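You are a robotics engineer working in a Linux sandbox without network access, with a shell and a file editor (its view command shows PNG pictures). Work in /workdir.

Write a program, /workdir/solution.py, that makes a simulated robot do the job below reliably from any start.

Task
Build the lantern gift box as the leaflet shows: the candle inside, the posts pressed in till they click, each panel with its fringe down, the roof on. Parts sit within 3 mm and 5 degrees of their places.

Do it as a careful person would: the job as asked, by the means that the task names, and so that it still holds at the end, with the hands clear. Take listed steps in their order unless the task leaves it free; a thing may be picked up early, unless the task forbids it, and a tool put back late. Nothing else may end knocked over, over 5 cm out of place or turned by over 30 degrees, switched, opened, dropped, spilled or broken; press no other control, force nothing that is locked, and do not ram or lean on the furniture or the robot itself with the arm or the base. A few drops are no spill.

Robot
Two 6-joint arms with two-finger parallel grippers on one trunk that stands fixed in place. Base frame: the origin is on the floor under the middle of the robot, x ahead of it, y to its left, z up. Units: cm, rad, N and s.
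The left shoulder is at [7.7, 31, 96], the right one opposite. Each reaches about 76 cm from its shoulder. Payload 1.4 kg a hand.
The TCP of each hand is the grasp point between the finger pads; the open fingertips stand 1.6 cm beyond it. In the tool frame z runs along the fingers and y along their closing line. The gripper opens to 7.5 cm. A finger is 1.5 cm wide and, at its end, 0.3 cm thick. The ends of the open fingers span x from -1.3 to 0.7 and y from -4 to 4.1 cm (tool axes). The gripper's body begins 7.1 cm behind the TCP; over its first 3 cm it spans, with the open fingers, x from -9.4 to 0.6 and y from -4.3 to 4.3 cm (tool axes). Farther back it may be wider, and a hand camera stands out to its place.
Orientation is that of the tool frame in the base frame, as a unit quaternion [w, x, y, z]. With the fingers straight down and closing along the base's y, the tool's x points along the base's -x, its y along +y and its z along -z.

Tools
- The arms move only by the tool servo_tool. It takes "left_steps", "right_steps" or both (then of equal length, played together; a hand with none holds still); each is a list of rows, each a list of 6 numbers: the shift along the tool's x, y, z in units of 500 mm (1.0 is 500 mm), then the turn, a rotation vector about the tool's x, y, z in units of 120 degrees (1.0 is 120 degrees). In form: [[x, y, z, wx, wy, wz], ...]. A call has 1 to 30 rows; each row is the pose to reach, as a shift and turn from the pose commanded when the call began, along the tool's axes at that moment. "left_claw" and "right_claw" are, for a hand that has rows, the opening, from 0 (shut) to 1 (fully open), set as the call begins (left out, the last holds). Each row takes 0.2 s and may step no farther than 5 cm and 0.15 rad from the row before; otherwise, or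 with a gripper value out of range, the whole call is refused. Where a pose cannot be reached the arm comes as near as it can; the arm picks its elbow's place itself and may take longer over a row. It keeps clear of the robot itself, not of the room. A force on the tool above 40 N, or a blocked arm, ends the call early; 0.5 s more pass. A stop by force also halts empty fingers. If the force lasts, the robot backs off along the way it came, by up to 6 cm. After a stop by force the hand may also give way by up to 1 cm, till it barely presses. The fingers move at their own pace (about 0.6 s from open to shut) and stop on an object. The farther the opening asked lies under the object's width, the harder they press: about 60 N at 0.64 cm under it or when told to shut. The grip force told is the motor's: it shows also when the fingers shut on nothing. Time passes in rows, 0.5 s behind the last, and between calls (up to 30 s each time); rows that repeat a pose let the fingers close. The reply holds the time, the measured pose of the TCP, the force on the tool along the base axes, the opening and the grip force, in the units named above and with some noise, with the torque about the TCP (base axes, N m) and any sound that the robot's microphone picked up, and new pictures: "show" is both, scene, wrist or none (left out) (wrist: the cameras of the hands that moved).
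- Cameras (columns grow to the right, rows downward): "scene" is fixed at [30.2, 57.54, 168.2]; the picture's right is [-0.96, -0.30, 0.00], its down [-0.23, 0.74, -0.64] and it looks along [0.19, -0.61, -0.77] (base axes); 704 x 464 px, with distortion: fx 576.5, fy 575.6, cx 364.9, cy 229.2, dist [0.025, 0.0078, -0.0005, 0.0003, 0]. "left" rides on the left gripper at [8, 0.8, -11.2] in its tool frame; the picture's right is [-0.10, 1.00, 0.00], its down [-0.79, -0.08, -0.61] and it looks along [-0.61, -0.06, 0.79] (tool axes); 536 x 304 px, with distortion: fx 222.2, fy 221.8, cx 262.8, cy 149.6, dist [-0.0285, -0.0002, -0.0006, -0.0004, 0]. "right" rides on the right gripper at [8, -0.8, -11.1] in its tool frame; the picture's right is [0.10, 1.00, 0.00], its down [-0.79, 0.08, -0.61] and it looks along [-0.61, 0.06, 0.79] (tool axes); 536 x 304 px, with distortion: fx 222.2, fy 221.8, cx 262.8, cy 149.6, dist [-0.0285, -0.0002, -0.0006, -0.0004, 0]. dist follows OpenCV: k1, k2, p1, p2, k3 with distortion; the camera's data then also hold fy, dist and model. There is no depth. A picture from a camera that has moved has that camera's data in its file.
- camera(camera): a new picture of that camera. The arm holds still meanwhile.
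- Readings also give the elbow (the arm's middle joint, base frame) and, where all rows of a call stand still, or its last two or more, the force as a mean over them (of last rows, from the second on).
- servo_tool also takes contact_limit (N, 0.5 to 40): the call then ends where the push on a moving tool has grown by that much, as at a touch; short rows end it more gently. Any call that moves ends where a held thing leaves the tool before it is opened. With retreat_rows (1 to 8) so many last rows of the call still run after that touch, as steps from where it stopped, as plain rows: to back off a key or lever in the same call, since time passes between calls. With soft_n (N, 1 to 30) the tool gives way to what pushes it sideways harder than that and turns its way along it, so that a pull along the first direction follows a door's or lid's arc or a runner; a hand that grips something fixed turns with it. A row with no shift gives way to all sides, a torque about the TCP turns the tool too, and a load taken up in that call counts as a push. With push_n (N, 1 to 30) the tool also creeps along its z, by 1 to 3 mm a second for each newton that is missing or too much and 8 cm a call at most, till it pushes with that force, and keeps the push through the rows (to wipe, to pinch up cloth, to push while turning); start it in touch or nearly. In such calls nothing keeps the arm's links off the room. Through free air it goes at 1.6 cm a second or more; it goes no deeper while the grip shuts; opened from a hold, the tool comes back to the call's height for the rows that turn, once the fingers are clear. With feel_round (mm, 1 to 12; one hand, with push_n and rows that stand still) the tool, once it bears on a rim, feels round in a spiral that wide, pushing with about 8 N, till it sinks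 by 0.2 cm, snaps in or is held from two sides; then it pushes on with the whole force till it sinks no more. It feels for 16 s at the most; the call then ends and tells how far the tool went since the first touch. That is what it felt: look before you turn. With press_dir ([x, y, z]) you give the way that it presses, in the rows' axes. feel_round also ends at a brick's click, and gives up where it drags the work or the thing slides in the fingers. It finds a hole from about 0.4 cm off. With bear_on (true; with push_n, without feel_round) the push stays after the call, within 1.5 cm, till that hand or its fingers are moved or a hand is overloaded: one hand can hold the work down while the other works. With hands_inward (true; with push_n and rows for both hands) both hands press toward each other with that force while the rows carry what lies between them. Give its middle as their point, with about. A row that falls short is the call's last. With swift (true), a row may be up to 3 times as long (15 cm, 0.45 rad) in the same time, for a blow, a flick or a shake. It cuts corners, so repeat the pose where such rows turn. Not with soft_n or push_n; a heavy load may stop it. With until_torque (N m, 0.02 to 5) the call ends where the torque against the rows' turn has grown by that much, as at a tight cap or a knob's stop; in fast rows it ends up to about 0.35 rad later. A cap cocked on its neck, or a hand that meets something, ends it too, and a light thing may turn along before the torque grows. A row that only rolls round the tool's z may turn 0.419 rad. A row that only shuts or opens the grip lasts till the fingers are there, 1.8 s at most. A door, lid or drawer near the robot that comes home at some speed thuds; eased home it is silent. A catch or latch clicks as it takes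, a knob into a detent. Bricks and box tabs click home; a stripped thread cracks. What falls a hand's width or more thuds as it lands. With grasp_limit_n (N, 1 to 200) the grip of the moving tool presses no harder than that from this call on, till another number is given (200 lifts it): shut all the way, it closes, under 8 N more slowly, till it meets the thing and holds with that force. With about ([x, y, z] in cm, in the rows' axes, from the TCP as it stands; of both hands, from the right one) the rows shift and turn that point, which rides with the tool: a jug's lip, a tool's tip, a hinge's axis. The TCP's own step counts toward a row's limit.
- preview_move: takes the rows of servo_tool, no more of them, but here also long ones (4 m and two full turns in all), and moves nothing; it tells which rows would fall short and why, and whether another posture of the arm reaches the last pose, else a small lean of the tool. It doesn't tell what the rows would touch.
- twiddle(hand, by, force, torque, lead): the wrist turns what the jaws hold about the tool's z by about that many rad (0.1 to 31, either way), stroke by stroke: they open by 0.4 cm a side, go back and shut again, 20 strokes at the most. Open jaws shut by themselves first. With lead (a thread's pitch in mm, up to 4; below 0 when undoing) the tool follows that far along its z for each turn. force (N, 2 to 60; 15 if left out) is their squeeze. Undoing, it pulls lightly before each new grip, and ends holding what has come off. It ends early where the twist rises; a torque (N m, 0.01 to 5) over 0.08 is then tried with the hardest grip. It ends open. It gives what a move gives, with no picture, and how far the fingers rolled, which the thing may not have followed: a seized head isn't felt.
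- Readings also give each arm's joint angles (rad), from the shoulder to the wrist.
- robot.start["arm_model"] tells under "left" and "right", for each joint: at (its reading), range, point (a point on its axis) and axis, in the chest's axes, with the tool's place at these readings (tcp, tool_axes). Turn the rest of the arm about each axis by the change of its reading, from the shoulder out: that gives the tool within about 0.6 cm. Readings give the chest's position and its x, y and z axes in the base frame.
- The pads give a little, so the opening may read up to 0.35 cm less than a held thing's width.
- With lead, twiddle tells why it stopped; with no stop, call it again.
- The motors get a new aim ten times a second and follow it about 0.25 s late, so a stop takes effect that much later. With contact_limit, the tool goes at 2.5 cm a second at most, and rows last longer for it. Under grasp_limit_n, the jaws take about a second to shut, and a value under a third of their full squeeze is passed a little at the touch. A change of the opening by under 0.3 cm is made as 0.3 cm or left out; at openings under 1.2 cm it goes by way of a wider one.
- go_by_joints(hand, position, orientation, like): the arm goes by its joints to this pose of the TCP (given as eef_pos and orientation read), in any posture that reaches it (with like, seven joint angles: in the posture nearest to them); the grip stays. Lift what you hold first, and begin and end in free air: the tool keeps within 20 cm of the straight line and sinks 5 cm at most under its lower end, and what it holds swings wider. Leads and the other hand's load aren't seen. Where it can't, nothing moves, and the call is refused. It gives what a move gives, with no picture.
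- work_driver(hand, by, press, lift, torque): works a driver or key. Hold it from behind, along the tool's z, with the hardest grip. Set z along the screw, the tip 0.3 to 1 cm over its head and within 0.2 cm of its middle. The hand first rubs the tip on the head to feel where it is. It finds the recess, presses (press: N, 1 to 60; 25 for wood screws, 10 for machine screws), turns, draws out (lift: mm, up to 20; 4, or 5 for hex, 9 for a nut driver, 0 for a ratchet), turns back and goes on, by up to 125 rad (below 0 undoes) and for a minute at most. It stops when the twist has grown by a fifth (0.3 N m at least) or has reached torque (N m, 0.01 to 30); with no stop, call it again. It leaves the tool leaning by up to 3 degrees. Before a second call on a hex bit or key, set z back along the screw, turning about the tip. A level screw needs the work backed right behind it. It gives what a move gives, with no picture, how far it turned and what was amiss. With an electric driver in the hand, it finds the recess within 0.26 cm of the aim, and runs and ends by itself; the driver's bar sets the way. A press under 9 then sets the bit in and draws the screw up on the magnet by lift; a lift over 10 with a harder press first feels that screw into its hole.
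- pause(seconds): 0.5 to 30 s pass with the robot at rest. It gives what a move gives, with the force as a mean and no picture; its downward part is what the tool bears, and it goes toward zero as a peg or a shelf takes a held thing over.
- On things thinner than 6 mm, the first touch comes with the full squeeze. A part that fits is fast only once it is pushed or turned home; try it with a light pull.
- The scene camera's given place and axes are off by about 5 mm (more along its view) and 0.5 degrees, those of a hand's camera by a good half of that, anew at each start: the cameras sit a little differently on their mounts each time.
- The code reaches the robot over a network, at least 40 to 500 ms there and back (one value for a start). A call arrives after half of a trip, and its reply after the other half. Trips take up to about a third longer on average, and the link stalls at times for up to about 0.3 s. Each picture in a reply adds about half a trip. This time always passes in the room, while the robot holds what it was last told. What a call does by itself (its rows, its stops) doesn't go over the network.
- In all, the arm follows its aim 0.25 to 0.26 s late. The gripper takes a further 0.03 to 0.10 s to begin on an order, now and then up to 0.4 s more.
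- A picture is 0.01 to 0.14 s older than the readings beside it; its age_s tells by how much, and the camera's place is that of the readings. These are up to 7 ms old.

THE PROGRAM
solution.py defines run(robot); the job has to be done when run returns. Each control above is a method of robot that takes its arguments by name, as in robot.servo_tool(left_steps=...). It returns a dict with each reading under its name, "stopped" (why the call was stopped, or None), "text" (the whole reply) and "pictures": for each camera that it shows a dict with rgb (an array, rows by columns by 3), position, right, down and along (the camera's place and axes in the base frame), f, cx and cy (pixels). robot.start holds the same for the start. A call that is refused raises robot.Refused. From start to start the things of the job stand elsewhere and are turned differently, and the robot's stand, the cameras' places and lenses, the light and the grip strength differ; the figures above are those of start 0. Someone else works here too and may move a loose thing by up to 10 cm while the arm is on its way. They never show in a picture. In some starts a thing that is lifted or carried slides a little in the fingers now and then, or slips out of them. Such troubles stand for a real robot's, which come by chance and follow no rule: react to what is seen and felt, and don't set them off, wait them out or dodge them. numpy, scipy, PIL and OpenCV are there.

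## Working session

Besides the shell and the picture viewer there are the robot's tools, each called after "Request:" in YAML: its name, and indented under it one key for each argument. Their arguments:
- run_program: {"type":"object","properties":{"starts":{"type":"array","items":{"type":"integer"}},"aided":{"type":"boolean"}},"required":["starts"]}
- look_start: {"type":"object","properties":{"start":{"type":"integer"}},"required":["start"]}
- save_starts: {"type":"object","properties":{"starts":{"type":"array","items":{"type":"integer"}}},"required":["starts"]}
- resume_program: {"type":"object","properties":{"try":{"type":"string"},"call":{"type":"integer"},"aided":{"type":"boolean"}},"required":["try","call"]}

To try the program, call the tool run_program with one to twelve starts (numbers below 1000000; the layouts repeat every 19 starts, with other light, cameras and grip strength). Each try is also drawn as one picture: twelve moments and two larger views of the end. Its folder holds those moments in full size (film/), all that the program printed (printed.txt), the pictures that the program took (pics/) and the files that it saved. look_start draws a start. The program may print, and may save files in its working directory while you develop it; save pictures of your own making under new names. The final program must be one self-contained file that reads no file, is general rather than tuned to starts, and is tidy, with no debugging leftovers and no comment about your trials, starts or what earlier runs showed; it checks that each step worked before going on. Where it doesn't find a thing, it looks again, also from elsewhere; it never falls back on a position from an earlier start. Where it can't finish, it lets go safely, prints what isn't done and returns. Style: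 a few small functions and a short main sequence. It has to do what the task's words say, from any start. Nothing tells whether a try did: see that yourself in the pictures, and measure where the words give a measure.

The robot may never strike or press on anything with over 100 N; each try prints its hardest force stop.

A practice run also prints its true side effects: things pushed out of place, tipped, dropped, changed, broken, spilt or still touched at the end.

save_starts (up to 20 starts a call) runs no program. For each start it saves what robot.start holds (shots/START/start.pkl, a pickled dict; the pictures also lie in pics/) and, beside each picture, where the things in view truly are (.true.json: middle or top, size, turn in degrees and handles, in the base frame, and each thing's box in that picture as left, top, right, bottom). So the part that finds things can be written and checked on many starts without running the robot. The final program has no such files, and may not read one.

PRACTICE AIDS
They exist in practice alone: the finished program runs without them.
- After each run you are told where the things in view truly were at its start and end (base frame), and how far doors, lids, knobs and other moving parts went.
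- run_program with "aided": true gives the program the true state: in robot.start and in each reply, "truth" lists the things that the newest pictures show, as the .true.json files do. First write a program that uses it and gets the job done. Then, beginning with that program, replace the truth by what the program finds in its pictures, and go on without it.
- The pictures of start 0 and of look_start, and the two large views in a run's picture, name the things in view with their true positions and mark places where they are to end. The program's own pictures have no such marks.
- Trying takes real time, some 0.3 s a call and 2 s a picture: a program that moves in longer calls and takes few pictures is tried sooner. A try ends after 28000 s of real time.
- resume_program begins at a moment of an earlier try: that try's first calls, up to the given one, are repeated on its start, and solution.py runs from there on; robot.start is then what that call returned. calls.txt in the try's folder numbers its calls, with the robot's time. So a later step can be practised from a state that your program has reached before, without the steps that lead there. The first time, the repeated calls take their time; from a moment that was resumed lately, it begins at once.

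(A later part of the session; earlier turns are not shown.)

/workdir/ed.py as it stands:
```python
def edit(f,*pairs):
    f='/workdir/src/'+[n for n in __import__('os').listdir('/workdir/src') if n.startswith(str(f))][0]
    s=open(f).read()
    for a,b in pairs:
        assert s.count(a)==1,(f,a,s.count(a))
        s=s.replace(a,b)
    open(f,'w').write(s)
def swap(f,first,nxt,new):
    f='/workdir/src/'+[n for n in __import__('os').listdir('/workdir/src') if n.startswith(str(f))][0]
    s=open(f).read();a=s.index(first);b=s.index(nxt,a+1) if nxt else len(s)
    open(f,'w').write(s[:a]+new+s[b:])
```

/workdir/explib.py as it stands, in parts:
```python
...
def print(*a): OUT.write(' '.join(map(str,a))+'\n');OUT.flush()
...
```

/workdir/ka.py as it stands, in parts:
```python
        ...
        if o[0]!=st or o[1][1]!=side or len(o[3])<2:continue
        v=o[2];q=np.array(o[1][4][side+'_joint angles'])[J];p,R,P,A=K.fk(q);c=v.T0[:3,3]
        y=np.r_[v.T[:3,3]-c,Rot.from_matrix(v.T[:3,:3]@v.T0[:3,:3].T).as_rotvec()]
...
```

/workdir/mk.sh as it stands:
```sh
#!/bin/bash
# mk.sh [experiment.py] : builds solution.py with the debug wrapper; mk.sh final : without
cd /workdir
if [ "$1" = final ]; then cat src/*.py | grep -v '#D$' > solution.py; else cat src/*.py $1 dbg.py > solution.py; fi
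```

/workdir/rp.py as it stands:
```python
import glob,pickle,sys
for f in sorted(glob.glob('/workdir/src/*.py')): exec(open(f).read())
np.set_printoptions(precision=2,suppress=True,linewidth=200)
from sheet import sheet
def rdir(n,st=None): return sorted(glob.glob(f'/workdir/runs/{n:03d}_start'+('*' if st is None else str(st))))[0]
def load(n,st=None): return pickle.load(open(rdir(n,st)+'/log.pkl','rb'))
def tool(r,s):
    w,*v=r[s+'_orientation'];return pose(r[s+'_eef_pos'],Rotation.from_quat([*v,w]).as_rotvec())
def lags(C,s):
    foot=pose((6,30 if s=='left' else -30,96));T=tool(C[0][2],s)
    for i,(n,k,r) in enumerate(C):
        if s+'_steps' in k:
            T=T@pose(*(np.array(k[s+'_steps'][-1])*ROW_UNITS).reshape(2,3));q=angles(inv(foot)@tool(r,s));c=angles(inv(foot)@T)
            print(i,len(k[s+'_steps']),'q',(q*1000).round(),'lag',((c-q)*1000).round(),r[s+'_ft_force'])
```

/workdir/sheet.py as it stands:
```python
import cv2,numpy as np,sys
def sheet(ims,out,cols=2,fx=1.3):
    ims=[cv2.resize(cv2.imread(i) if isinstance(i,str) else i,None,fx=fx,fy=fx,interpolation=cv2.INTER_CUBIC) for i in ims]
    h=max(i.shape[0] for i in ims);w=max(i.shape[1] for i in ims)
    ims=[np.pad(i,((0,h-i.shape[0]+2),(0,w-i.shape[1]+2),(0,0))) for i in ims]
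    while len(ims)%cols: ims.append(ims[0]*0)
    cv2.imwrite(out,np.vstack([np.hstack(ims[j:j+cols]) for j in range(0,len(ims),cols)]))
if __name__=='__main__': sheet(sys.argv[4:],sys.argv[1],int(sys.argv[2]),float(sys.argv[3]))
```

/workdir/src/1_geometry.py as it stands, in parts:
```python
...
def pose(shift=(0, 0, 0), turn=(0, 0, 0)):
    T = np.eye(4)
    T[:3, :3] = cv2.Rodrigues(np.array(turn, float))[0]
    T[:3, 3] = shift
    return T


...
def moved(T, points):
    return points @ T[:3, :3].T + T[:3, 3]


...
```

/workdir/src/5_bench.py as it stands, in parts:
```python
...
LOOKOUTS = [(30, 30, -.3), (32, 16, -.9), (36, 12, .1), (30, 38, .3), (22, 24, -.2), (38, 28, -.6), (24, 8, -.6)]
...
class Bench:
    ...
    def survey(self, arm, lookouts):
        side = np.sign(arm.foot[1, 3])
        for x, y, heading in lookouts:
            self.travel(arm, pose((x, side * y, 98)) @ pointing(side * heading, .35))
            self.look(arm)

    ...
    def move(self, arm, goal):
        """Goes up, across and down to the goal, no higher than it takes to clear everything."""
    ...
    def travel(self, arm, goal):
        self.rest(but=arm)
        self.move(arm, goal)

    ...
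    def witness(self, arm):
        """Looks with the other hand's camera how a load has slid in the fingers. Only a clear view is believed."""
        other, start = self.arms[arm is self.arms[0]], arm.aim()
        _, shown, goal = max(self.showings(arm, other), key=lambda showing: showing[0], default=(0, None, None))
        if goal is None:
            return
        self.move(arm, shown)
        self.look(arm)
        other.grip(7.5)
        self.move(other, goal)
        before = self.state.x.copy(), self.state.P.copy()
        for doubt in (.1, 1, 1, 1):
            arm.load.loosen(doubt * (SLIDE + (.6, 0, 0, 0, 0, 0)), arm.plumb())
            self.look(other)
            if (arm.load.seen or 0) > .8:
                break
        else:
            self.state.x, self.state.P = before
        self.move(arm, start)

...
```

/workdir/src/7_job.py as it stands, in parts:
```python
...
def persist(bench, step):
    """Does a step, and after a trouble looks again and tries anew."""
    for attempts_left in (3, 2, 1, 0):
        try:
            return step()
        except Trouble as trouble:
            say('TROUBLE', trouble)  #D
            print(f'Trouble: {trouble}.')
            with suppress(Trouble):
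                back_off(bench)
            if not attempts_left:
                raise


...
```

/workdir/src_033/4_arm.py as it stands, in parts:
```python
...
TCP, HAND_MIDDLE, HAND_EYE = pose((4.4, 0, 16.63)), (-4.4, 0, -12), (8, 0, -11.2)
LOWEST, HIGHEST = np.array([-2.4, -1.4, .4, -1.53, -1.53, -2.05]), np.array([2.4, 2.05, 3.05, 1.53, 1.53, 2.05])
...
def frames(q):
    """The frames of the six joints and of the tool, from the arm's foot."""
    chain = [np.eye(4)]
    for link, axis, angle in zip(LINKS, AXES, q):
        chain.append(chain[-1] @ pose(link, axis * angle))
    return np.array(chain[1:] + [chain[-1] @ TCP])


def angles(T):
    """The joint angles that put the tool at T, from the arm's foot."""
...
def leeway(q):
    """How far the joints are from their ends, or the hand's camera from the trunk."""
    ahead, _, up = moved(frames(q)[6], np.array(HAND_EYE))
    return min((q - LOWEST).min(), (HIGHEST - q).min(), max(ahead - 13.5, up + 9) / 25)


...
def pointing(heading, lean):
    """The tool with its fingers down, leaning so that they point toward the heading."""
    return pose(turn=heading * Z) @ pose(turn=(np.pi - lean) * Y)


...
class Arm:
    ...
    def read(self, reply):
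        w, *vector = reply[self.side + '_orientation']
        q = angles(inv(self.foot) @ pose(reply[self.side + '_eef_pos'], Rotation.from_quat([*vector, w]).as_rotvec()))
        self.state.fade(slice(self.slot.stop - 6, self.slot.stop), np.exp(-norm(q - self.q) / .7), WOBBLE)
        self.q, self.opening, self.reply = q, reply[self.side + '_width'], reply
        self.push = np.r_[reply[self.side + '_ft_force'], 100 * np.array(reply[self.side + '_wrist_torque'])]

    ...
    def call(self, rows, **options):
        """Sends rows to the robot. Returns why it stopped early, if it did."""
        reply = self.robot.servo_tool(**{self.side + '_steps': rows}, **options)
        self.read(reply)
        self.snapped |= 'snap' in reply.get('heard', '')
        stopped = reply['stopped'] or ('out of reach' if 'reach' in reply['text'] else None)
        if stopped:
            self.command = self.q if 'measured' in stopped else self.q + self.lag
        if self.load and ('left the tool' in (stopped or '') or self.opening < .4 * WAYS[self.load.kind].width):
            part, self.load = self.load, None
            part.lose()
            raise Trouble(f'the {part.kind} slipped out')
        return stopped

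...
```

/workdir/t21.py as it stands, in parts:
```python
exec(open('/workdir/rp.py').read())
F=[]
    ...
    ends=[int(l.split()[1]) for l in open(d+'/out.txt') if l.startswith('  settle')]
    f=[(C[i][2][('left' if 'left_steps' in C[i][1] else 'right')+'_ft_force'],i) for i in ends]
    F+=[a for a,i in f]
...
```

Request:
run_program:
  starts: [239,240,241,242,243,244,245,246,247,248,249,250]
  aided: true

```text
start 239: the program ran to its end; ended at 641 s after 309 calls; force stops 0; side effects: none; picture: runs/038_start239/film.png
truly, at the start (base frame, cm): lantern base middle [54.2, 4.1, 75.2], turned -51.0 degrees; battery candle middle [47.8, 47.0, 76.8], turned 62.0 degrees; lantern panel middle [40.3, 21.3, 79.6], turned -68.0 degrees; lantern panel middle [43.7, 22.7, 79.6], turned -68.0 degrees; lantern panel middle [47.1, 24.1, 79.6], turned -68.0 degrees; lantern panel middle [50.6, 25.4, 79.6], turned -68.0 degrees; lantern roof middle [57.5, -36.6, 77.5], turned 99.0 degrees; lantern post middle [49.6, -10.6, 80.5], turned -98.0 degrees; lantern post middle [55.1, -11.3, 80.5], turned -98.0 degrees; lantern post middle [48.8, -16.1, 80.5], turned -98.0 degrees; lantern post middle [54.4, -16.9, 80.5], turned -98.0 degrees; post stand middle [52.0, -13.7, 75.1], turned -98.0 degrees; yellow gift soap middle [39.0, 71.5, 75.6], turned 0.0 degrees; panel rack middle [45.4, 23.4, 75.2], turned -68.0 degrees; red gift tray right inner wall middle [37.0, 81.7, 74.1], turned to 0.0 degrees (shut 90.0, open 0.0)
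truly, at the end (base frame, cm): lantern base middle [36.3, 0.5, 75.2], turned -90.0 degrees; battery candle middle [36.4, 0.5, 78.5], turned -55.0 degrees; lantern panel middle [40.9, 0.5, 81.2], turned -90.0 degrees; lantern panel middle [36.3, 5.0, 81.2], turned 0.0 degrees; lantern panel middle [31.7, 0.4, 81.2], turned -90.0 degrees; lantern panel middle [36.3, -4.2, 81.2], turned 0.0 degrees; lantern roof middle [36.3, 0.5, 89.1], turned -180.0 degrees; lantern post middle [40.9, 5.1, 80.7], turned 180.0 degrees; lantern post middle [31.7, -4.2, 80.7], turned 0.0 degrees; lantern post middle [31.7, 5.0, 80.7], turned 0.0 degrees; lantern post middle [40.9, -4.1, 80.7], turned -90.0 degrees; panel rack middle [45.2, 23.3, 75.2], turned -68.0 degrees
truly, parts that move: red gift tray right inner wall turns from 90 (shut) to 0 (open) degrees: 0 at the start, 0 to 0 on the way, 0 at the end; red gift tray right front ear turns from 90 (shut) to 0 (open) degrees: 0 at the start, 0 to 0 on the way, 0 at the end; red gift tray right wall top turns from 90 (shut) to 0 (open) degrees: 0 at the start, 0 to 0 on the way, 0 at the end; red gift tray right back ear turns from 90 (shut) to 0 (open) degrees: 0 at the start, 0 to 0 on the way, 0 at the end
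The lantern is built.

start 240: the program ran to its end; ended at 610 s after 292 calls; force stops 0; side effects: none; picture: runs/038_start240/film.png
truly, at the start (base frame, cm): lantern base middle [46.7, -5.0, 75.2], turned -5.0 degrees; battery candle middle [61.0, 18.4, 76.8], turned 91.0 degrees; lantern panel middle [40.5, 14.5, 79.6], turned -77.0 degrees; lantern panel middle [44.1, 15.3, 79.6], turned -77.0 degrees; lantern panel middle [47.7, 16.1, 79.6], turned -77.0 degrees; lantern panel middle [51.3, 17.0, 79.6], turned -77.0 degrees; lantern roof middle [65.5, -4.8, 77.5], turned 5.0 degrees; lantern post middle [54.2, -18.2, 80.5], turned -117.0 degrees; lantern post middle [59.1, -20.7, 80.5], turned -117.0 degrees; lantern post middle [51.6, -23.1, 80.5], turned -117.0 degrees; lantern post middle [56.6, -25.7, 80.5], turned -117.0 degrees; yellow gift soap middle [44.0, 66.5, 75.6], turned 0.0 degrees; panel rack middle [45.9, 15.7, 75.2], turned -77.0 degrees; red gift tray right inner wall middle [42.0, 76.7, 74.1], turned to 0.0 degrees (shut 90.0, open 0.0); red gift tray right front ear middle [32.4, 82.0, 74.1], turned to 0.0 degrees (shut 90.0, open 0.0); red gift tray right wall top middle [42.0, 79.5, 74.1], turned to 0.0 degrees (shut 90.0, open 0.0)
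truly, at the end (base frame, cm): lantern base middle [35.9, -1.6, 75.2], turned 0.0 degrees; battery candle middle [35.9, -1.6, 78.5], turned 37.0 degrees; lantern panel middle [35.9, 3.1, 81.2], turned 0.0 degrees; lantern panel middle [31.3, -1.5, 81.2], turned -90.0 degrees; lantern panel middle [35.9, -6.2, 81.2], turned 0.0 degrees; lantern panel middle [40.6, -1.6, 81.2], turned -90.0 degrees; lantern roof middle [35.9, -1.6, 89.1], turned 0.0 degrees; lantern post middle [40.6, -6.2, 80.7], turned -89.0 degrees; lantern post middle [31.4, -6.2, 80.7], turned 0.0 degrees; lantern post middle [40.5, 3.0, 80.7], turned -90.0 degrees; lantern post middle [31.3, 3.0, 80.7], turned 0.0 degrees; yellow gift soap middle [44.0, 66.5, 75.6], turned 0.0 degrees
truly, parts that move: red gift tray right inner wall turns from 90 (shut) to 0 (open) degrees: 0 at the start, 0 to 0 on the way, 0 at the end; red gift tray right front ear turns from 90 (shut) to 0 (open) degrees: 0 at the start, 0 to 0 on the way, 0 at the end; red gift tray right wall top turns from 90 (shut) to 0 (open) degrees: 0 at the start, 0 to 0 on the way, 0 at the end; red gift tray right outer wall turns from 90 (shut) to 0 (open) degrees: 0 at the start, 0 to 0 on the way, 0 at the end
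The lantern is built.

start 241: the program ran to its end; ended at 357 s after 159 calls; force stops 0; side effects: none; picture: runs/038_start241/film.png
truly, at the start (base frame, cm): lantern base middle [41.6, 4.3, 75.2], turned 178.0 degrees; battery candle middle [58.7, 30.3, 76.8], turned 28.0 degrees; lantern panel middle [40.5, 27.2, 79.6], turned -118.0 degrees; lantern panel middle [43.7, 25.5, 79.6], turned -118.0 degrees; lantern panel middle [47.0, 23.8, 79.6], turned -118.0 degrees; lantern panel middle [50.3, 22.0, 79.6], turned -118.0 degrees; lantern roof middle [41.9, -30.4, 77.5], turned 146.0 degrees; lantern post middle [63.5, 0.3, 80.5], turned -94.0 degrees; lantern post middle [69.1, -0.1, 80.5], turned -94.0 degrees; lantern post middle [63.1, -5.3, 80.5], turned -94.0 degrees; lantern post middle [68.7, -5.7, 80.5], turned -94.0 degrees; panel rack middle [45.4, 24.6, 75.2], turned -118.0 degrees; post stand middle [66.1, -2.7, 75.1], turned -94.0 degrees
truly, at the end (base frame, cm): lantern base middle [37.7, 7.4, 75.2], turned -180.0 degrees; battery candle middle [37.9, 7.4, 78.5], turned 38.0 degrees; lantern panel middle [40.5, 27.2, 79.6], turned -118.0 degrees; lantern panel middle [43.7, 25.5, 79.6], turned -118.0 degrees; lantern panel middle [47.0, 23.8, 79.6], turned -118.0 degrees; lantern panel middle [50.3, 22.0, 79.6], turned -118.0 degrees; lantern roof middle [41.9, -30.4, 77.5], turned 146.0 degrees; lantern post middle [51.5, -8.1, 80.5], turned -93.0 degrees; lantern post middle [57.1, -8.3, 80.5], turned -93.0 degrees; lantern post middle [51.1, -13.6, 80.5], turned -93.0 degrees; lantern post middle [56.8, -13.9, 80.5], turned -93.0 degrees; yellow gift soap middle [44.0, 76.5, 75.6], turned 0.0 degrees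; panel rack middle [45.4, 24.6, 75.2], turned -118.0 degrees
The candle missed its seat.
Trouble: out of reach.
Trouble: out of reach.
Trouble: out of reach.
Trouble: out of reach.
Stopped: out of reach. Not done: post, post, post, post, panel, panel, panel, panel, roof.

start 242: the program ran to its end; ended at 736 s after 351 calls; force stops 0; side effects: none; picture: runs/038_start242/film.png
truly, at the start (base frame, cm): lantern base middle [52.0, 9.1, 75.2], turned -173.0 degrees; battery candle middle [68.2, 34.4, 76.8], turned -138.0 degrees; lantern panel middle [47.4, 31.7, 79.6], turned -118.0 degrees; lantern panel middle [50.6, 29.9, 79.6], turned -118.0 degrees; lantern panel middle [53.9, 28.2, 79.6], turned -118.0 degrees; lantern panel middle [57.2, 26.4, 79.6], turned -118.0 degrees; lantern roof middle [52.6, -26.3, 77.5], turned -46.0 degrees; lantern post middle [50.3, -6.6, 80.5], turned -80.0 degrees; lantern post middle [55.8, -5.7, 80.5], turned -80.0 degrees; lantern post middle [51.2, -12.2, 80.5], turned -80.0 degrees; lantern post middle [56.7, -11.2, 80.5], turned -80.0 degrees; post stand middle [53.5, -8.9, 75.1], turned -80.0 degrees; panel rack middle [52.3, 29.1, 75.2], turned -118.0 degrees; yellow gift soap middle [44.0, 76.5, 75.6], turned 0.0 degrees
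truly, at the end (base frame, cm): lantern base middle [34.8, -0.2, 75.2], turned -180.0 degrees; lantern panel middle [34.7, 4.3, 81.2], turned -180.0 degrees; lantern panel middle [30.2, -0.3, 81.2], turned 90.0 degrees; lantern panel middle [34.7, -4.9, 81.2], turned -180.0 degrees; lantern panel middle [39.3, -0.2, 81.2], turned 90.0 degrees; lantern roof middle [34.7, -0.2, 89.1], turned 1.0 degrees; lantern post middle [30.2, -4.9, 80.7], turned 1.0 degrees; lantern post middle [39.4, -4.8, 80.7], turned -89.0 degrees; lantern post middle [39.3, 4.4, 80.7], turned 90.0 degrees; lantern post middle [30.1, 4.3, 80.7], turned 0.0 degrees
The candle missed its seat.
The lantern is built.

start 243: the program ran to its end; ended at 646 s after 308 calls; force stops 0; side effects: none; picture: runs/038_start243/film.png
truly, at the start (base frame, cm): lantern base middle [51.7, 7.8, 75.2], turned 112.0 degrees; battery candle middle [54.2, 41.5, 76.8], turned -39.0 degrees; lantern panel middle [39.7, 24.6, 79.6], turned -75.0 degrees; lantern panel middle [43.3, 25.5, 79.6], turned -75.0 degrees; lantern panel middle [46.9, 26.5, 79.6], turned -75.0 degrees; lantern panel middle [50.5, 27.5, 79.6], turned -75.0 degrees; lantern roof middle [34.4, -23.1, 77.5], turned -25.0 degrees; lantern post middle [52.7, -8.1, 80.5], turned -63.0 degrees; lantern post middle [57.7, -5.5, 80.5], turned -63.0 degrees; lantern post middle [55.3, -13.1, 80.5], turned -63.0 degrees; lantern post middle [60.3, -10.5, 80.5], turned -63.0 degrees; post stand middle [56.5, -9.3, 75.1], turned -63.0 degrees; panel rack middle [45.1, 26.0, 75.2], turned -75.0 degrees; yellow gift soap middle [44.0, 76.5, 75.6], turned 0.0 degrees
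truly, at the end (base frame, cm): lantern base middle [36.2, 0.2, 75.2], turned 90.0 degrees; battery candle middle [36.3, 0.1, 78.5], turned -61.0 degrees; lantern panel middle [36.2, 4.7, 81.2], turned 0.0 degrees; lantern panel middle [31.7, 0.1, 81.2], turned -90.0 degrees; lantern panel middle [36.3, -4.5, 81.2], turned 1.0 degrees; lantern panel middle [40.9, 0.1, 81.2], turned -90.0 degrees; lantern roof middle [36.3, 0.1, 89.1], turned 1.0 degrees; lantern post middle [40.8, 4.8, 80.7], turned 1.0 degrees; lantern post middle [40.9, -4.4, 80.7], turned 0.0 degrees; lantern post middle [31.6, 4.7, 80.7], turned 1.0 degrees; lantern post middle [31.7, -4.5, 80.7], turned 0.0 degrees; panel rack middle [44.7, 25.9, 75.2], turned -75.0 degrees
The panel missed its seat.
The lantern is built.

start 244: the program ran to its end; ended at 755 s after 313 calls; force stops 0; side effects: none; picture: runs/038_start244/film.png
truly, at the start (base frame, cm): lantern base middle [48.8, -3.4, 75.2], turned -25.0 degrees; battery candle middle [50.1, 33.9, 76.8], turned -12.0 degrees; lantern panel middle [51.6, 18.1, 79.6], turned -104.0 degrees; lantern panel middle [55.2, 17.2, 79.6], turned -104.0 degrees; lantern panel middle [58.8, 16.3, 79.6], turned -104.0 degrees; lantern panel middle [62.4, 15.3, 79.6], turned -104.0 degrees; lantern roof middle [50.6, -39.0, 77.5], turned -29.0 degrees; lantern post middle [48.4, -16.6, 80.5], turned -92.0 degrees; lantern post middle [54.0, -16.7, 80.5], turned -92.0 degrees; lantern post middle [48.3, -22.2, 80.5], turned -92.0 degrees; lantern post middle [53.8, -22.3, 80.5], turned -92.0 degrees; yellow gift soap middle [39.0, 66.5, 75.6], turned 0.0 degrees; red gift tray right inner wall middle [37.0, 76.7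, 74.1], turned to 0.0 degrees (shut 90.0, open 0.0)
truly, at the end (base frame, cm): lantern base middle [38.0, -0.4, 75.2], turned 1.0 degrees; battery candle middle [37.9, -0.5, 78.5], turned -95.0 degrees; lantern panel middle [42.6, -0.3, 81.2], turned -88.0 degrees; lantern panel middle [37.9, 4.2, 81.2], turned -179.0 degrees; lantern panel middle [33.4, -0.6, 81.2], turned 91.0 degrees; lantern panel middle [38.2, -5.0, 81.2], turned 1.0 degrees; lantern roof middle [38.1, -0.5, 89.1], turned 2.0 degrees; lantern post middle [33.6, -5.1, 80.7], turned 2.0 degrees; lantern post middle [33.3, 4.1, 80.7], turned 1.0 degrees; lantern post middle [42.8, -4.9, 80.7], turned 2.0 degrees; lantern post middle [42.5, 4.3, 80.7], turned -89.0 degrees; yellow gift soap middle [39.0, 66.5, 75.6], turned 0.0 degrees; red gift tray right inner wall middle [37.0, 76.7, 74.1], turned to 0.0 degrees (shut 90.0, open 0.0); red gift tray right front ear middle [27.4, 82.0, 74.1], turned to 0.0 degrees (shut 90.0, open 0.0); red gift tray right wall top middle [37.0, 79.5, 74.1], turned to 0.0 degrees (shut 90.0, open 0.0); red gift tray right outer wall middle [37.0, 82.3, 74.1], turned to 0.0 degrees (shut 90.0, open 0.0)
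truly, parts that move: red gift tray right inner wall turns from 90 (shut) to 0 (open) degrees: 0 at the start, 0 to 0 on the way, 0 at the end; red gift tray right front ear turns from 90 (shut) to 0 (open) degrees: 0 at the start, 0 to 0 on the way, 0 at the end; red gift tray right wall top turns from 90 (shut) to 0 (open) degrees: 0 at the start, 0 to 0 on the way, 0 at the end; red gift tray right outer wall turns from 90 (shut) to 0 (open) degrees: 0 at the start, 0 to 0 on the way, 0 at the end
The lantern is built.

start 245: the program ran to its end; ended at 668 s after 311 calls; force stops 0; side effects: none; picture: runs/038_start245/film.png
truly, at the start (base frame, cm): lantern base middle [52.6, 0.9, 75.2], turned 176.0 degrees; battery candle middle [37.4, 26.8, 76.8], turned -2.0 degrees; lantern panel middle [52.0, 16.0, 79.6], turned -69.0 degrees; lantern panel middle [55.5, 17.3, 79.6], turned -69.0 degrees; lantern panel middle [58.9, 18.6, 79.6], turned -69.0 degrees; lantern panel middle [62.4, 20.0, 79.6], turned -69.0 degrees; lantern roof middle [41.0, -38.8, 77.5], turned -151.0 degrees; lantern post middle [45.7, -14.4, 80.5], turned -103.0 degrees; lantern post middle [51.2, -15.7, 80.5], turned -103.0 degrees; lantern post middle [44.4, -19.8, 80.5], turned -103.0 degrees; lantern post middle [49.9, -21.1, 80.5], turned -103.0 degrees; yellow gift soap middle [39.0, 66.5, 75.6], turned 0.0 degrees; red gift tray right inner wall middle [37.0, 76.7, 74.1], turned to 0.0 degrees (shut 90.0, open 0.0); red gift tray right wall top middle [37.0, 79.5, 74.1], turned to 0.0 degrees (shut 90.0, open 0.0); panel rack middle [57.2, 18.0, 75.2], turned -69.0 degrees; red gift tray right front ear middle [27.4, 82.0, 74.1], turned to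 0.0 degrees (shut 90.0, open 0.0)
truly, at the end (base frame, cm): lantern base middle [35.8, -0.3, 75.2], turned 90.0 degrees; battery candle middle [35.8, -0.3, 78.5], turned -85.0 degrees; lantern panel middle [35.8, -4.9, 81.2], turned 0.0 degrees; lantern panel middle [40.3, -0.3, 81.2], turned -90.0 degrees; lantern panel middle [35.7, 4.3, 81.2], turned 0.0 degrees; lantern panel middle [31.2, -0.3, 81.2], turned -90.0 degrees; lantern roof middle [35.8, -0.3, 89.1], turned -90.0 degrees; lantern post middle [31.2, 4.3, 80.7], turned -90.0 degrees; lantern post middle [40.4, -4.9, 80.7], turned -90.0 degrees; lantern post middle [31.2, -4.9, 80.7], turned 0.0 degrees; lantern post middle [40.4, 4.3, 80.7], turned -1.0 degrees
truly, parts that move: red gift tray right inner wall turns from 90 (shut) to 0 (open) degrees: 0 at the start, 0 to 0 on the way, 0 at the end; red gift tray right wall top turns from 90 (shut) to 0 (open) degrees: 0 at the start, 0 to 0 on the way, 0 at the end; red gift tray right front ear turns from 90 (shut) to 0 (open) degrees: 0 at the start, 0 to 0 on the way, 0 at the end; red gift tray right outer wall turns from 90 (shut) to 0 (open) degrees: 0 at the start, 0 to 0 on the way, 0 at the end
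The post missed its seat.
The lantern is built.

start 246: the program ran to its end; ended at 631 s after 322 calls; force stops 0; side effects: none; picture: runs/038_start246/film.png
truly, at the start (base frame, cm): lantern base middle [68.0, -7.3, 75.2], turned -85.0 degrees; battery candle middle [51.5, -11.9, 76.8], turned 79.0 degrees; lantern panel middle [45.8, 10.9, 79.6], turned -74.0 degrees; lantern panel middle [49.4, 11.9, 79.6], turned -74.0 degrees; lantern panel middle [52.9, 12.9, 79.6], turned -74.0 degrees; lantern panel middle [56.5, 13.8, 79.6], turned -74.0 degrees; lantern roof middle [60.1, -44.7, 77.5], turned -171.0 degrees; lantern post middle [45.5, -23.4, 80.5], turned -59.0 degrees; lantern post middle [50.3, -20.5, 80.5], turned -59.0 degrees; lantern post middle [48.3, -28.2, 80.5], turned -59.0 degrees; lantern post middle [53.2, -25.4, 80.5], turned -59.0 degrees; yellow gift soap middle [49.0, 61.5, 75.6], turned 0.0 degrees; red gift tray right inner wall middle [47.0, 71.7, 74.1], turned to 0.0 degrees (shut 90.0, open 0.0); red gift tray right front ear middle [37.4, 77.0, 74.1], turned to 0.0 degrees (shut 90.0, open 0.0); panel rack middle [51.1, 12.4, 75.2], turned -74.0 degrees; red gift tray right wall top middle [47.0, 74.5, 74.1], turned to 0.0 degrees (shut 90.0, open 0.0)
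truly, at the end (base frame, cm): lantern base middle [34.7, 0.6, 75.2], turned 0.0 degrees; battery candle middle [34.6, 0.6, 78.5], turned 145.0 degrees; lantern panel middle [30.1, 0.5, 81.2], turned -90.0 degrees; lantern panel middle [34.6, -4.1, 81.2], turned 0.0 degrees; lantern panel middle [39.3, 0.5, 81.2], turned -90.0 degrees; lantern panel middle [34.6, 5.2, 81.2], turned 0.0 degrees; lantern roof middle [34.7, 0.6, 89.1], turned -90.0 degrees; lantern post middle [30.0, -4.0, 80.7], turned 0.0 degrees; lantern post middle [39.3, 5.2, 80.7], turned 0.0 degrees; lantern post middle [39.2, -4.0, 80.7], turned 0.0 degrees; lantern post middle [30.1, 5.2, 80.7], turned 1.0 degrees
truly, parts that move: red gift tray right inner wall turns from 90 (shut) to 0 (open) degrees: 0 at the start, 0 to 0 on the way, 0 at the end; red gift tray right front ear turns from 90 (shut) to 0 (open) degrees: 0 at the start, 0 to 0 on the way, 0 at the end; red gift tray right wall top turns from 90 (shut) to 0 (open) degrees: 0 at the start, 0 to 0 on the way, 0 at the end; red gift tray right outer wall turns from 90 (shut) to 0 (open) degrees: 0 at the start, 0 to 0 on the way, 0 at the end
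The panel missed its seat.
The lantern is built.

start 247: the program ran to its end; ended at 639 s after 311 calls; force stops 0; side effects: none; picture: runs/038_start247/film.png
truly, at the start (base frame, cm): lantern base middle [44.3, 1.0, 75.2], turned -176.0 degrees; battery candle middle [67.0, 26.8, 76.8], turned -160.0 degrees; lantern panel middle [46.0, 23.7, 79.6], turned -121.0 degrees; lantern panel middle [49.2, 21.8, 79.6], turned -121.0 degrees; lantern panel middle [52.3, 19.8, 79.6], turned -121.0 degrees; lantern panel middle [55.5, 17.9, 79.6], turned -121.0 degrees; lantern roof middle [55.3, -38.9, 77.5], turned 16.0 degrees; lantern post middle [48.0, -12.9, 80.5], turned -98.0 degrees; lantern post middle [53.5, -13.7, 80.5], turned -98.0 degrees; lantern post middle [47.2, -18.5, 80.5], turned -98.0 degrees; lantern post middle [52.7, -19.3, 80.5], turned -98.0 degrees; post stand middle [50.3, -16.1, 75.1], turned -98.0 degrees; panel rack middle [50.8, 20.8, 75.2], turned -121.0 degrees; yellow gift soap middle [49.0, 71.5, 75.6], turned 0.0 degrees
truly, at the end (base frame, cm): lantern base middle [35.7, -0.8, 75.2], turned 179.0 degrees; battery candle middle [35.8, -0.8, 78.5], turned 147.0 degrees; lantern panel middle [40.3, -0.9, 81.2], turned 89.0 degrees; lantern panel middle [35.8, 3.8, 81.2], turned 179.0 degrees; lantern panel middle [31.2, -0.8, 81.2], turned 89.0 degrees; lantern panel middle [35.7, -5.5, 81.2], turned 179.0 degrees; lantern roof middle [35.7, -0.8, 89.1], turned 89.0 degrees; lantern post middle [31.2, 3.8, 80.7], turned -91.0 degrees; lantern post middle [31.1, -5.4, 80.7], turned -1.0 degrees; lantern post middle [40.3, -5.5, 80.7], turned -91.0 degrees; lantern post middle [40.4, 3.7, 80.7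], turned 0.0 degrees
The lantern is built.

start 248: the program ran to its end; ended at 707 s after 313 calls; force stops 0; side effects: none; picture: runs/038_start248/film.png
truly, at the start (base frame, cm): lantern base middle [47.3, 4.0, 75.2], turned -139.0 degrees; battery candle middle [33.2, 13.7, 76.8], turned 5.0 degrees; lantern panel middle [49.0, 25.6, 79.6], turned -111.0 degrees; lantern panel middle [52.4, 24.3, 79.6], turned -111.0 degrees; lantern panel middle [55.9, 22.9, 79.6], turned -111.0 degrees; lantern panel middle [59.3, 21.6, 79.6], turned -111.0 degrees; lantern roof middle [48.3, -41.7, 77.5], turned -37.0 degrees; lantern post middle [48.2, -15.8, 80.5], turned -113.0 degrees; lantern post middle [53.4, -18.0, 80.5], turned -113.0 degrees; lantern post middle [46.1, -21.0, 80.5], turned -113.0 degrees; lantern post middle [51.2, -23.2, 80.5], turned -113.0 degrees; post stand middle [49.7, -19.5, 75.1], turned -113.0 degrees; yellow gift soap middle [39.0, 71.5, 75.6], turned 0.0 degrees; panel rack middle [54.2, 23.6, 75.2], turned -111.0 degrees; red gift tray right inner wall middle [37.0, 81.7, 74.1], turned to 0.0 degrees (shut 90.0, open 0.0)
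truly, at the end (base frame, cm): lantern base middle [35.8, 0.2, 75.2], turned -179.0 degrees; battery candle middle [35.8, 0.2, 78.5], turned 40.0 degrees; lantern panel middle [35.8, -4.4, 81.2], turned -179.0 degrees; lantern panel middle [40.4, 0.2, 81.2], turned 91.0 degrees; lantern panel middle [35.8, 4.8, 81.2], turned -179.0 degrees; lantern panel middle [31.1, 0.1, 81.2], turned 91.0 degrees; lantern roof middle [35.8, 0.1, 89.1], turned 1.0 degrees; lantern post middle [31.1, 4.7, 80.7], turned -89.0 degrees; lantern post middle [40.4, -4.4, 80.7], turned -89.0 degrees; lantern post middle [31.2, -4.5, 80.7], turned 1.0 degrees; lantern post middle [40.3, 4.8, 80.7], turned -89.0 degrees
truly, parts that move: red gift tray right inner wall turns from 90 (shut) to 0 (open) degrees: 0 at the start, 0 to 0 on the way, 0 at the end; red gift tray right front ear turns from 90 (shut) to 0 (open) degrees: 0 at the start, 0 to 0 on the way, 0 at the end; red gift tray right wall top turns from 90 (shut) to 0 (open) degrees: 0 at the start, 0 to 0 on the way, 0 at the end
The panel missed its seat.
The lantern is built.

start 249: the program ran to its end; ended at 724 s after 329 calls; force stops 0; side effects: none; picture: runs/038_start249/film.png
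truly, at the start (base frame, cm): lantern base middle [52.3, -7.2, 75.2], turned -86.0 degrees; battery candle middle [43.7, 11.1, 76.8], turned -104.0 degrees; lantern panel middle [52.1, 11.5, 79.6], turned -79.0 degrees; lantern panel middle [55.7, 12.2, 79.6], turned -79.0 degrees; lantern panel middle [59.3, 12.9, 79.6], turned -79.0 degrees; lantern panel middle [63.0, 13.6, 79.6], turned -79.0 degrees; lantern roof middle [55.7, -43.5, 77.5], turned -15.0 degrees; lantern post middle [38.8, -23.8, 80.5], turned -73.0 degrees; lantern post middle [44.1, -22.2, 80.5], turned -73.0 degrees; lantern post middle [40.4, -29.2, 80.5], turned -73.0 degrees; lantern post middle [45.7, -27.6, 80.5], turned -73.0 degrees; post stand middle [42.2, -25.7, 75.1], turned -73.0 degrees; yellow gift soap middle [39.0, 61.5, 75.6], turned 0.0 degrees; red gift tray right inner wall middle [37.0, 71.7, 74.1], turned to 0.0 degrees (shut 90.0, open 0.0); red gift tray right wall top middle [37.0, 74.5, 74.1], turned to 0.0 degrees (shut 90.0, open 0.0); red gift tray right front ear middle [27.4, 77.0, 74.1], turned to 0.0 degrees (shut 90.0, open 0.0)
truly, at the end (base frame, cm): lantern base middle [32.7, -6.4, 75.2], turned 0.0 degrees; battery candle middle [32.7, -6.4, 78.5], turned -125.0 degrees; lantern panel middle [32.7, -1.8, 81.2], turned 0.0 degrees; lantern panel middle [28.1, -6.4, 81.2], turned -90.0 degrees; lantern panel middle [32.7, -11.0, 81.2], turned -180.0 degrees; lantern panel middle [37.3, -6.4, 81.2], turned -90.0 degrees; lantern roof middle [32.7, -6.4, 89.1], turned 1.0 degrees; lantern post middle [28.1, -1.8, 80.7], turned 0.0 degrees; lantern post middle [37.3, -1.8, 80.7], turned -1.0 degrees; lantern post middle [28.1, -11.0, 80.7], turned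 0.0 degrees; lantern post middle [37.3, -11.0, 80.7], turned -90.0 degrees; post stand middle [41.8, -25.8, 75.1], turned -74.0 degrees
truly, parts that move: red gift tray right inner wall turns from 90 (shut) to 0 (open) degrees: 0 at the start, 0 to 0 on the way, 0 at the end; red gift tray right wall top turns from 90 (shut) to 0 (open) degrees: 0 at the start, 0 to 0 on the way, 0 at the end; red gift tray right front ear turns from 90 (shut) to 0 (open) degrees: 0 at the start, 0 to 0 on the way, 0 at the end; red gift tray right outer wall turns from 90 (shut) to 0 (open) degrees: 0 at the start, 0 to 0 on the way, 0 at the end; red gift tray right back ear turns from 90 (shut) to 0 (open) degrees: 0 at the start, 0 to 0 on the way, 0 at the end
The lantern is built.

start 250: the program ran to its end; ended at 670 s after 341 calls; force stops 0; side effects: none; picture: runs/038_start250/film.png
truly, at the start (base frame, cm): lantern base middle [48.5, 5.6, 75.2], turned -27.0 degrees; battery candle middle [46.8, 43.7, 76.8], turned 23.0 degrees; lantern panel middle [54.4, 26.7, 79.6], turned -109.0 degrees; lantern panel middle [57.9, 25.5, 79.6], turned -109.0 degrees; lantern panel middle [61.4, 24.3, 79.6], turned -109.0 degrees; lantern panel middle [65.0, 23.2, 79.6], turned -109.0 degrees; lantern roof middle [57.0, -40.3, 77.5], turned 70.0 degrees; lantern post middle [48.9, -16.2, 80.5], turned -76.0 degrees; lantern post middle [54.3, -14.8, 80.5], turned -76.0 degrees; lantern post middle [50.2, -21.6, 80.5], turned -76.0 degrees; lantern post middle [55.6, -20.3, 80.5], turned -76.0 degrees; yellow gift soap middle [49.0, 71.5, 75.6], turned 0.0 degrees; post stand middle [52.2, -18.2, 75.1], turned -76.0 degrees; panel rack middle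 [59.7, 24.9, 75.2], turned -109.0 degrees
truly, at the end (base frame, cm): lantern base middle [36.7, 0.5, 75.2], turned 1.0 degrees; battery candle middle [36.6, 0.5, 78.5], turned -88.0 degrees; lantern panel middle [41.3, 0.6, 81.2], turned 90.0 degrees; lantern panel middle [36.6, 5.1, 81.2], turned -180.0 degrees; lantern panel middle [32.1, 0.5, 81.2], turned 91.0 degrees; lantern panel middle [36.8, -4.0, 81.2], turned -179.0 degrees; lantern roof middle [36.8, 0.5, 89.1], turned -179.0 degrees; lantern post middle [32.1, -4.1, 80.7], turned 1.0 degrees; lantern post middle [32.0, 5.1, 80.7], turned 1.0 degrees; lantern post middle [41.3, -4.0, 80.7], turned -89.0 degrees; lantern post middle [41.2, 5.2, 80.7], turned 0.0 degrees; yellow gift soap middle [49.0, 71.5, 75.6], turned 0.0 degrees
truly, parts that move: red gift tray right inner wall turns from 90 (shut) to 0 (open) degrees: 0 at the start, 0 to 0 on the way, 0 at the end; red gift tray right wall top turns from 90 (shut) to 0 (open) degrees: 0 at the start, 0 to 0 on the way, 0 at the end; red gift tray right outer wall turns from 90 (shut) to 0 (open) degrees: 0 at the start, 0 to 0 on the way, 0 at the end
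The panel missed its seat.
Trouble: the roof slipped out.
The lantern is built.
```

```bash
cd /workdir && python3 ok.py 038 2>&1 | grep -v 241 | cut -c1-90 | tail -n 12; grep -vE "trials" runs/038_start241/out.txt | sed -n '/PLAN/,$p' | grep -E "PLAN|TROUBLE|!|settle|took" | cut -c1-200 | head -50
```

```text
038_start239 10 worst 0.10 cm tilt 0 stand 0.7cm 0° rack 0.2cm 0°
038_start240 10 worst 0.10 cm tilt 0 rack 0.2cm 0° stand 0.6cm 0°
038_start242 10 worst 0.14 cm tilt 0 stand 1.9cm 5° rack 0.2cm 0°
038_start243 10 worst 0.14 cm tilt 0 stand 0.8cm -1° rack 0.4cm 0°
038_start244 10 worst 0.14 cm tilt 0 rack 1.9cm -1° stand 0.4cm 0°
038_start245 10 worst 0.10 cm tilt 0 rack 2.6cm 0° stand 0.4cm 0°
038_start246 10 worst 0.14 cm tilt 0 rack 0.2cm 0° stand 0.4cm -1°
038_start247 10 worst 0.13 cm tilt 0 stand 0.4cm 0° rack 2.5cm -1°
038_start248 10 worst 0.11 cm tilt 0 stand 0.4cm 0° rack 2.4cm 0°
038_start249 10 worst 0.00 cm tilt 0 stand 0.4cm -1° rack 2.2cm 1°
038_start250 10 worst 0.11 cm tilt 0 stand 0.5cm -1° rack 1.8cm 1°
PLAN 16 t42 base left -0.55 lean 10 carry [41.38  4.4 ] [37.5  7.5]
  settle 22 x1 0.22
  took base 4.10 [ 0.13 -0.01  0.43  0.46  0.46  0.1 ]
  settle 32 x2 0.17
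PLAN 36 t107 candle left 0.32 lean 20 install [58.49 30.54] [0. 0.]
  settle 41 x2 0.07
  took candle 3.98 [-0.25  0.08 -0.26  0.66 -0.5   0.79]
  settle 51 x2 0.03
  settle 63 x1 0.03
PLAN 70 t172 post right 0.53 lean 50 drag [62.81 -5.18] [ 51.32 -13.22]
  settle 75 x1 0.15
  settle 77 x1 0.11
  took post 1.71 [-0.02  0.05 -0.04  0.2  -0.11  0.1 ]
PLAN 86 t215 post right 0.48 lean 30 install [51.37 -7.98] [4.6 4.6]
  settle 90 x1 0.11
  settle 92 x1 0.08
  took post 1.73 [-0.14  0.08 -0.07  0.12 -0.25  0.28]
TROUBLE out of reach
PLAN 109 t261 post right 0.48 lean 30 install [42.48 11.86] [4.6 4.6]
TROUBLE out of reach
PLAN 121 t283 post right 0.48 lean 30 install [42.51 12.  ] [4.6 4.6]
TROUBLE out of reach
PLAN 133 t305 post right 0.48 lean 30 install [42.43 11.9 ] [4.6 4.6]
TROUBLE out of reach
  settle 150 x2 0.06
```

```bash
cd /workdir && sed -n '/PLAN 86/,/PLAN 121/p' runs/038_start241/out.txt | cut -c1-170; python3 - <<'EOF'
exec(open('/workdir/rp.py').read())
C,S,_=load(38,241)
for n in range(97,122):
    name,k,r=C[n];s='left' if 'left_steps' in k else 'right'
    t=r['text']
    if 'reach' in t:
        i=t.index('reach');print(n,s,len(k[s+'_steps']),r[s+'_eef_pos'],r[s+'_joint angles'],t[max(0,i-200):i+300].replace('\n',' '))
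    else: print(n,s,len(k[s+'_steps']),r[s+'_eef_pos'])
EOF
```

```text
PLAN 86 t215 post right 0.48 lean 30 install [51.37 -7.98] [4.6 4.6]
  look 89 r st0.96
  settle 90 x1 0.11
  look 91 r st0.96
  settle 92 x1 0.08
  look 93 r st0.97
  look 95 r st0.98
  took post 1.73 [-0.14  0.08 -0.07  0.12 -0.25  0.28]
    trials [0.95]
  look 98 r st0.99 po0.95 held [-0.   -0.   -0.   -0.02  0.02 -0.01]
    trials [0.71 0.68]
  look 100 r ba0.98 ra0.87 po0.71 held [ 0.01 -0.   -0.01 -0.04  0.13 -0.01]
    trials [0.63 0.7 ]
  look 102 r ba0.98 ra0.85 po0.63 held [ 0.01 -0.   -0.02 -0.05  0.15 -0.02]
TROUBLE out of reach
    trials [0.95]
  look 107 l ba0.91 st1.00 ra0.90 ro0.84 po0.95 held [ 0.04 -0.   -0.03 -0.06  0.45 -0.02]
    trials [0.82 0.79]
  look 109 r ba1.00 ra0.90 po0.82 held [ 0.03 -0.   -0.03 -0.07  0.47 -0.03]
PLAN 109 t261 post right 0.48 lean 30 install [42.48 11.86] [4.6 4.6]
    trials [0.71 0.68]
  look 112 r ba0.99 ra0.90 po0.71 held [ 0.04 -0.   -0.04 -0.08  0.54 -0.03]
    trials [0.75 0.77]
  look 114 r ba0.99 ra0.88 po0.75 held [ 0.04 -0.   -0.04 -0.08  0.48 -0.02]
TROUBLE out of reach
    trials [1.]
  look 119 l ba0.94 st0.99 ra0.94 ro0.92 po1.00 held [ 0.04 -0.   -0.04 -0.09  0.58 -0.05]
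    trials [0.83 0.87]
  look 121 r ba1.00 ra0.89 po0.83 held [ 0.04 -0.   -0.04 -0.1   0.6  -0.05]
PLAN 121 t283 post right 0.48 lean 30 install [42.51 12.  ] [4.6 4.6]
97 right 3 [51.65, -8.3, 82.51]
98 right 1 [51.64, -8.28, 82.51]
99 right 22 [42.73, 11.85, 84.87]
100 right 1 [42.71, 11.79, 84.82]
101 right 3 [42.6, 11.75, 84.6]
102 right 1 [42.6, 11.75, 84.61]
103 left 1 [22.1, 51.39, 99.66]
104 left 22 [23.6, 21.78, 95.82] [0.445, -0.7, 0.0, 2.423, 0.846, 1.566, -0.058] .7] left_wrist_torque: [-0.03, 0.01, -0.01] left_width: 7.49 left_grip_force: 0.0 left_joint angles: [0.445, -0.7, 0.0, 2.423, 0.846, 1.566, -0.058] left_elbow: [-7.51, 36.49, 116.2] left hand out of reach, approached as far as the arm can: row 21 (row 21: the arm would meet the robot's body; short by 1.8 cm and 0.0 rad) right_eef_pos: [42.59, 11.75, 84.61] right_orientation: [0.177, -0.68, 0.684, 0.196] right_ft_force: [-0.1, 1.3, -0.2] right_wrist_torque: [-0.02, 0.01, 0.01] right_width: 1.73 
105 left 1 [23.56, 21.79, 95.81]
106 left 4 [23.55, 21.82, 100.09]
107 left 1 [23.55, 21.82, 100.08]
108 right 7 [42.63, 11.64, 93.48]
109 right 1 [42.68, 11.61, 93.46]
110 left 18 [22.26, 51.56, 99.63]
111 right 8 [42.53, 11.88, 84.67]
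112 right 1 [42.51, 11.88, 84.63]
113 right 3 [42.57, 11.91, 84.86]
114 right 1 [42.57, 11.91, 84.89]
115 left 1 [22.25, 51.56, 99.61]
116 left 22 [23.16, 21.86, 96.09] [0.452, -0.709, 0.0, 2.41, 0.876, 1.564, -0.058] 7, 0.5] left_wrist_torque: [0.0, 0.0, 0.04] left_width: 7.49 left_grip_force: 0.0 left_joint angles: [0.452, -0.709, 0.0, 2.41, 0.876, 1.564, -0.058] left_elbow: [-7.7, 36.59, 116.1] left hand out of reach, approached as far as the arm can: row 20 (row 20: the arm would meet the robot's body; short by 0.9 cm and 0.0 rad) right_eef_pos: [42.57, 11.91, 84.87] right_orientation: [0.183, -0.68, 0.682, 0.199] right_ft_force: [0.2, -0.1, -0.3] right_wrist_torque: [0.01, 0.01, 0.02] right_width: 1.73 r
117 left 1 [23.16, 21.86, 96.09]
118 left 3 [23.22, 21.91, 98.9]
119 left 1 [23.23, 21.93, 98.9]
120 right 7 [42.68, 11.73, 93.38]
121 right 1 [42.69, 11.73, 93.4]
```

```bash
cd /workdir && cat > /tmp/p.py <<'EOF'
import sys; sys.path.insert(0,'/workdir')
from ed import *
edit(4,('''    """How far the joints are from their ends, or the hand's camera from the trunk."""
    ahead, _, up = moved(frames(q)[6], np.array(HAND_EYE))
    return min((q - LOWEST).min(), (HIGHEST - q).min(), max(ahead - 13.5, up + 9) / 25)
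''','''    """How far the joints are from their ends, or the hand's camera from the trunk and the shoulder."""
    ahead, _, up = eye = moved(frames(q)[6], np.array(HAND_EYE))
    return min((q - LOWEST).min(), (HIGHEST - q).min(), max(ahead - 13.5, up + 9) / 25, (norm(eye) - 9.5) / 25)
'''))
edit(5,("""            self.travel(arm, pose((x, side * y, 98)) @ pointing(side * heading, .35))
""","""            with suppress(Trouble):
                self.travel(arm, pose((x, side * y, 98)) @ pointing(side * heading, .35))
"""),
("""        self.move(other, goal)
""","""        with suppress(Trouble):
            self.move(other, goal)
"""))
edit(7,("for attempts_left in (3, 2, 1, 0):","for attempts_left in reversed(range(6)):"))
EOF
python3 /tmp/p.py; python3 - <<'EOF'
exec(open('/workdir/rp.py').read())
import re,collections
# all "out of reach" texts in recent runs
for d in sorted(glob.glob('/workdir/runs/0[23]*_start*')):
    if int(d[14:17])<27: continue
    try: C,S,_=pickle.load(open(d+'/log.pkl','rb'))
    except Exception: continue
    for n,(name,k,r) in enumerate(C):
        if 'reach' in r.get('text','') and name=='servo_tool':
            s='left' if 'left_steps' in k else 'right';t=r['text'];i=t.index('as far as')
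            q=angles(inv(pose((6,30 if s=='left' else -30,96)))@tool(r,s))
            print(d[14:],n,s,r[s+'_eef_pos'],'eye',moved(frames(q)[6],np.array(HAND_EYE)),'lw %.2f'%leeway(q),t[i+22:i+125].split('\n')[0])
for x,y,h in LOOKOUTS:
    q=angles(inv(pose((6,30,96)))@pose((x,y,98))@pointing(h,.35));print((x,y,h),round(leeway(q),2),end='; ')
EOF
```

```text
027_start128 359 right [32.94, 16.06, 101.34] eye [14.03 43.08  9.08] lw 0.34  row 7 (row 7: the arm would meet the other arm; short by 0.8 cm and 0.017 rad)
027_start128 360 left [53.62, 28.03, 84.61] eye [ 43.43 -10.84  -1.73] lw 0.36  row 1 (row 1: the arm would meet the other arm; short by 0.4 cm and 0.0 rad)
030_start180 50 left [31.24, 0.85, 77.25] eye [ 24.79 -15.64 -16.13] lw 0.45  row 1 (row 1: the arm can't take that pose from this posture; short by 0.0 cm and 0.052 rad)
031_start190 99 left [22.0, 18.02, 95.26] eye [ 5.86 -4.18  4.35] lw -0.04  row 21 (row 21: the arm would meet the robot's body; short by 1.5 cm and 0.0 rad)
032_start216 363 right [37.08, 2.41, 80.88] eye [ 18.35  29.37 -10.87] lw 0.19  row 7 (row 7: the arm would meet the robot's body; short by 1.9 cm and 0.052 rad)
032_start216 409 right [37.07, 1.59, 79.69] eye [ 18.47  29.96 -11.02] lw 0.20  row 8 (row 8: the arm would meet the robot's body; short by 2.0 cm and 0.07 rad)
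038_start241 104 left [23.6, 21.78, 95.82] eye [ 6.29 -2.25  4.92] lw -0.05  row 21 (row 21: the arm would meet the robot's body; short by 1.8 cm and 0.0 rad)
038_start241 116 left [23.16, 21.86, 96.09] eye [ 5.94 -2.09  5.29] lw -0.05  row 20 (row 20: the arm would meet the robot's body; short by 0.9 cm and 0.0 rad)
038_start241 128 left [23.24, 21.82, 96.22] eye [ 5.98 -2.14  5.34] lw -0.05  row 20 (row 20: the arm would meet the robot's body; short by 1.0 cm and 0.0 rad)
038_start241 140 left [23.2, 21.96, 96.21] eye [ 5.95 -2.01  5.36] lw -0.05  row 20 (row 20: the arm would meet the robot's body; short by 1.2 cm and 0.0 rad)
(30, 30, -0.3) 0.29; (32, 16, -0.9) 0.5; (36, 12, 0.1) 0.47; (30, 38, 0.3) 0.3; (22, 24, -0.2) 0.08; (38, 28, -0.6) 0.51; (24, 8, -0.6) 0.43; 
```

```bash
cd /workdir && ./mk.sh && python3 mock.py 13 2>&1 | tail -n 3
```

```text
16 base l10 carry|35 candle l20 install|55 post r50 drag|70 post r30 install|91 post r25 install|112 post r30 install|133 post r45 drag|146 post r45 install|167 panel l10 install|189 panel l10 install|210 panel l10 install|231 panel l10 install|252 roof r20 install|
The lantern is built.
13 [] installed 10 calls 277
```

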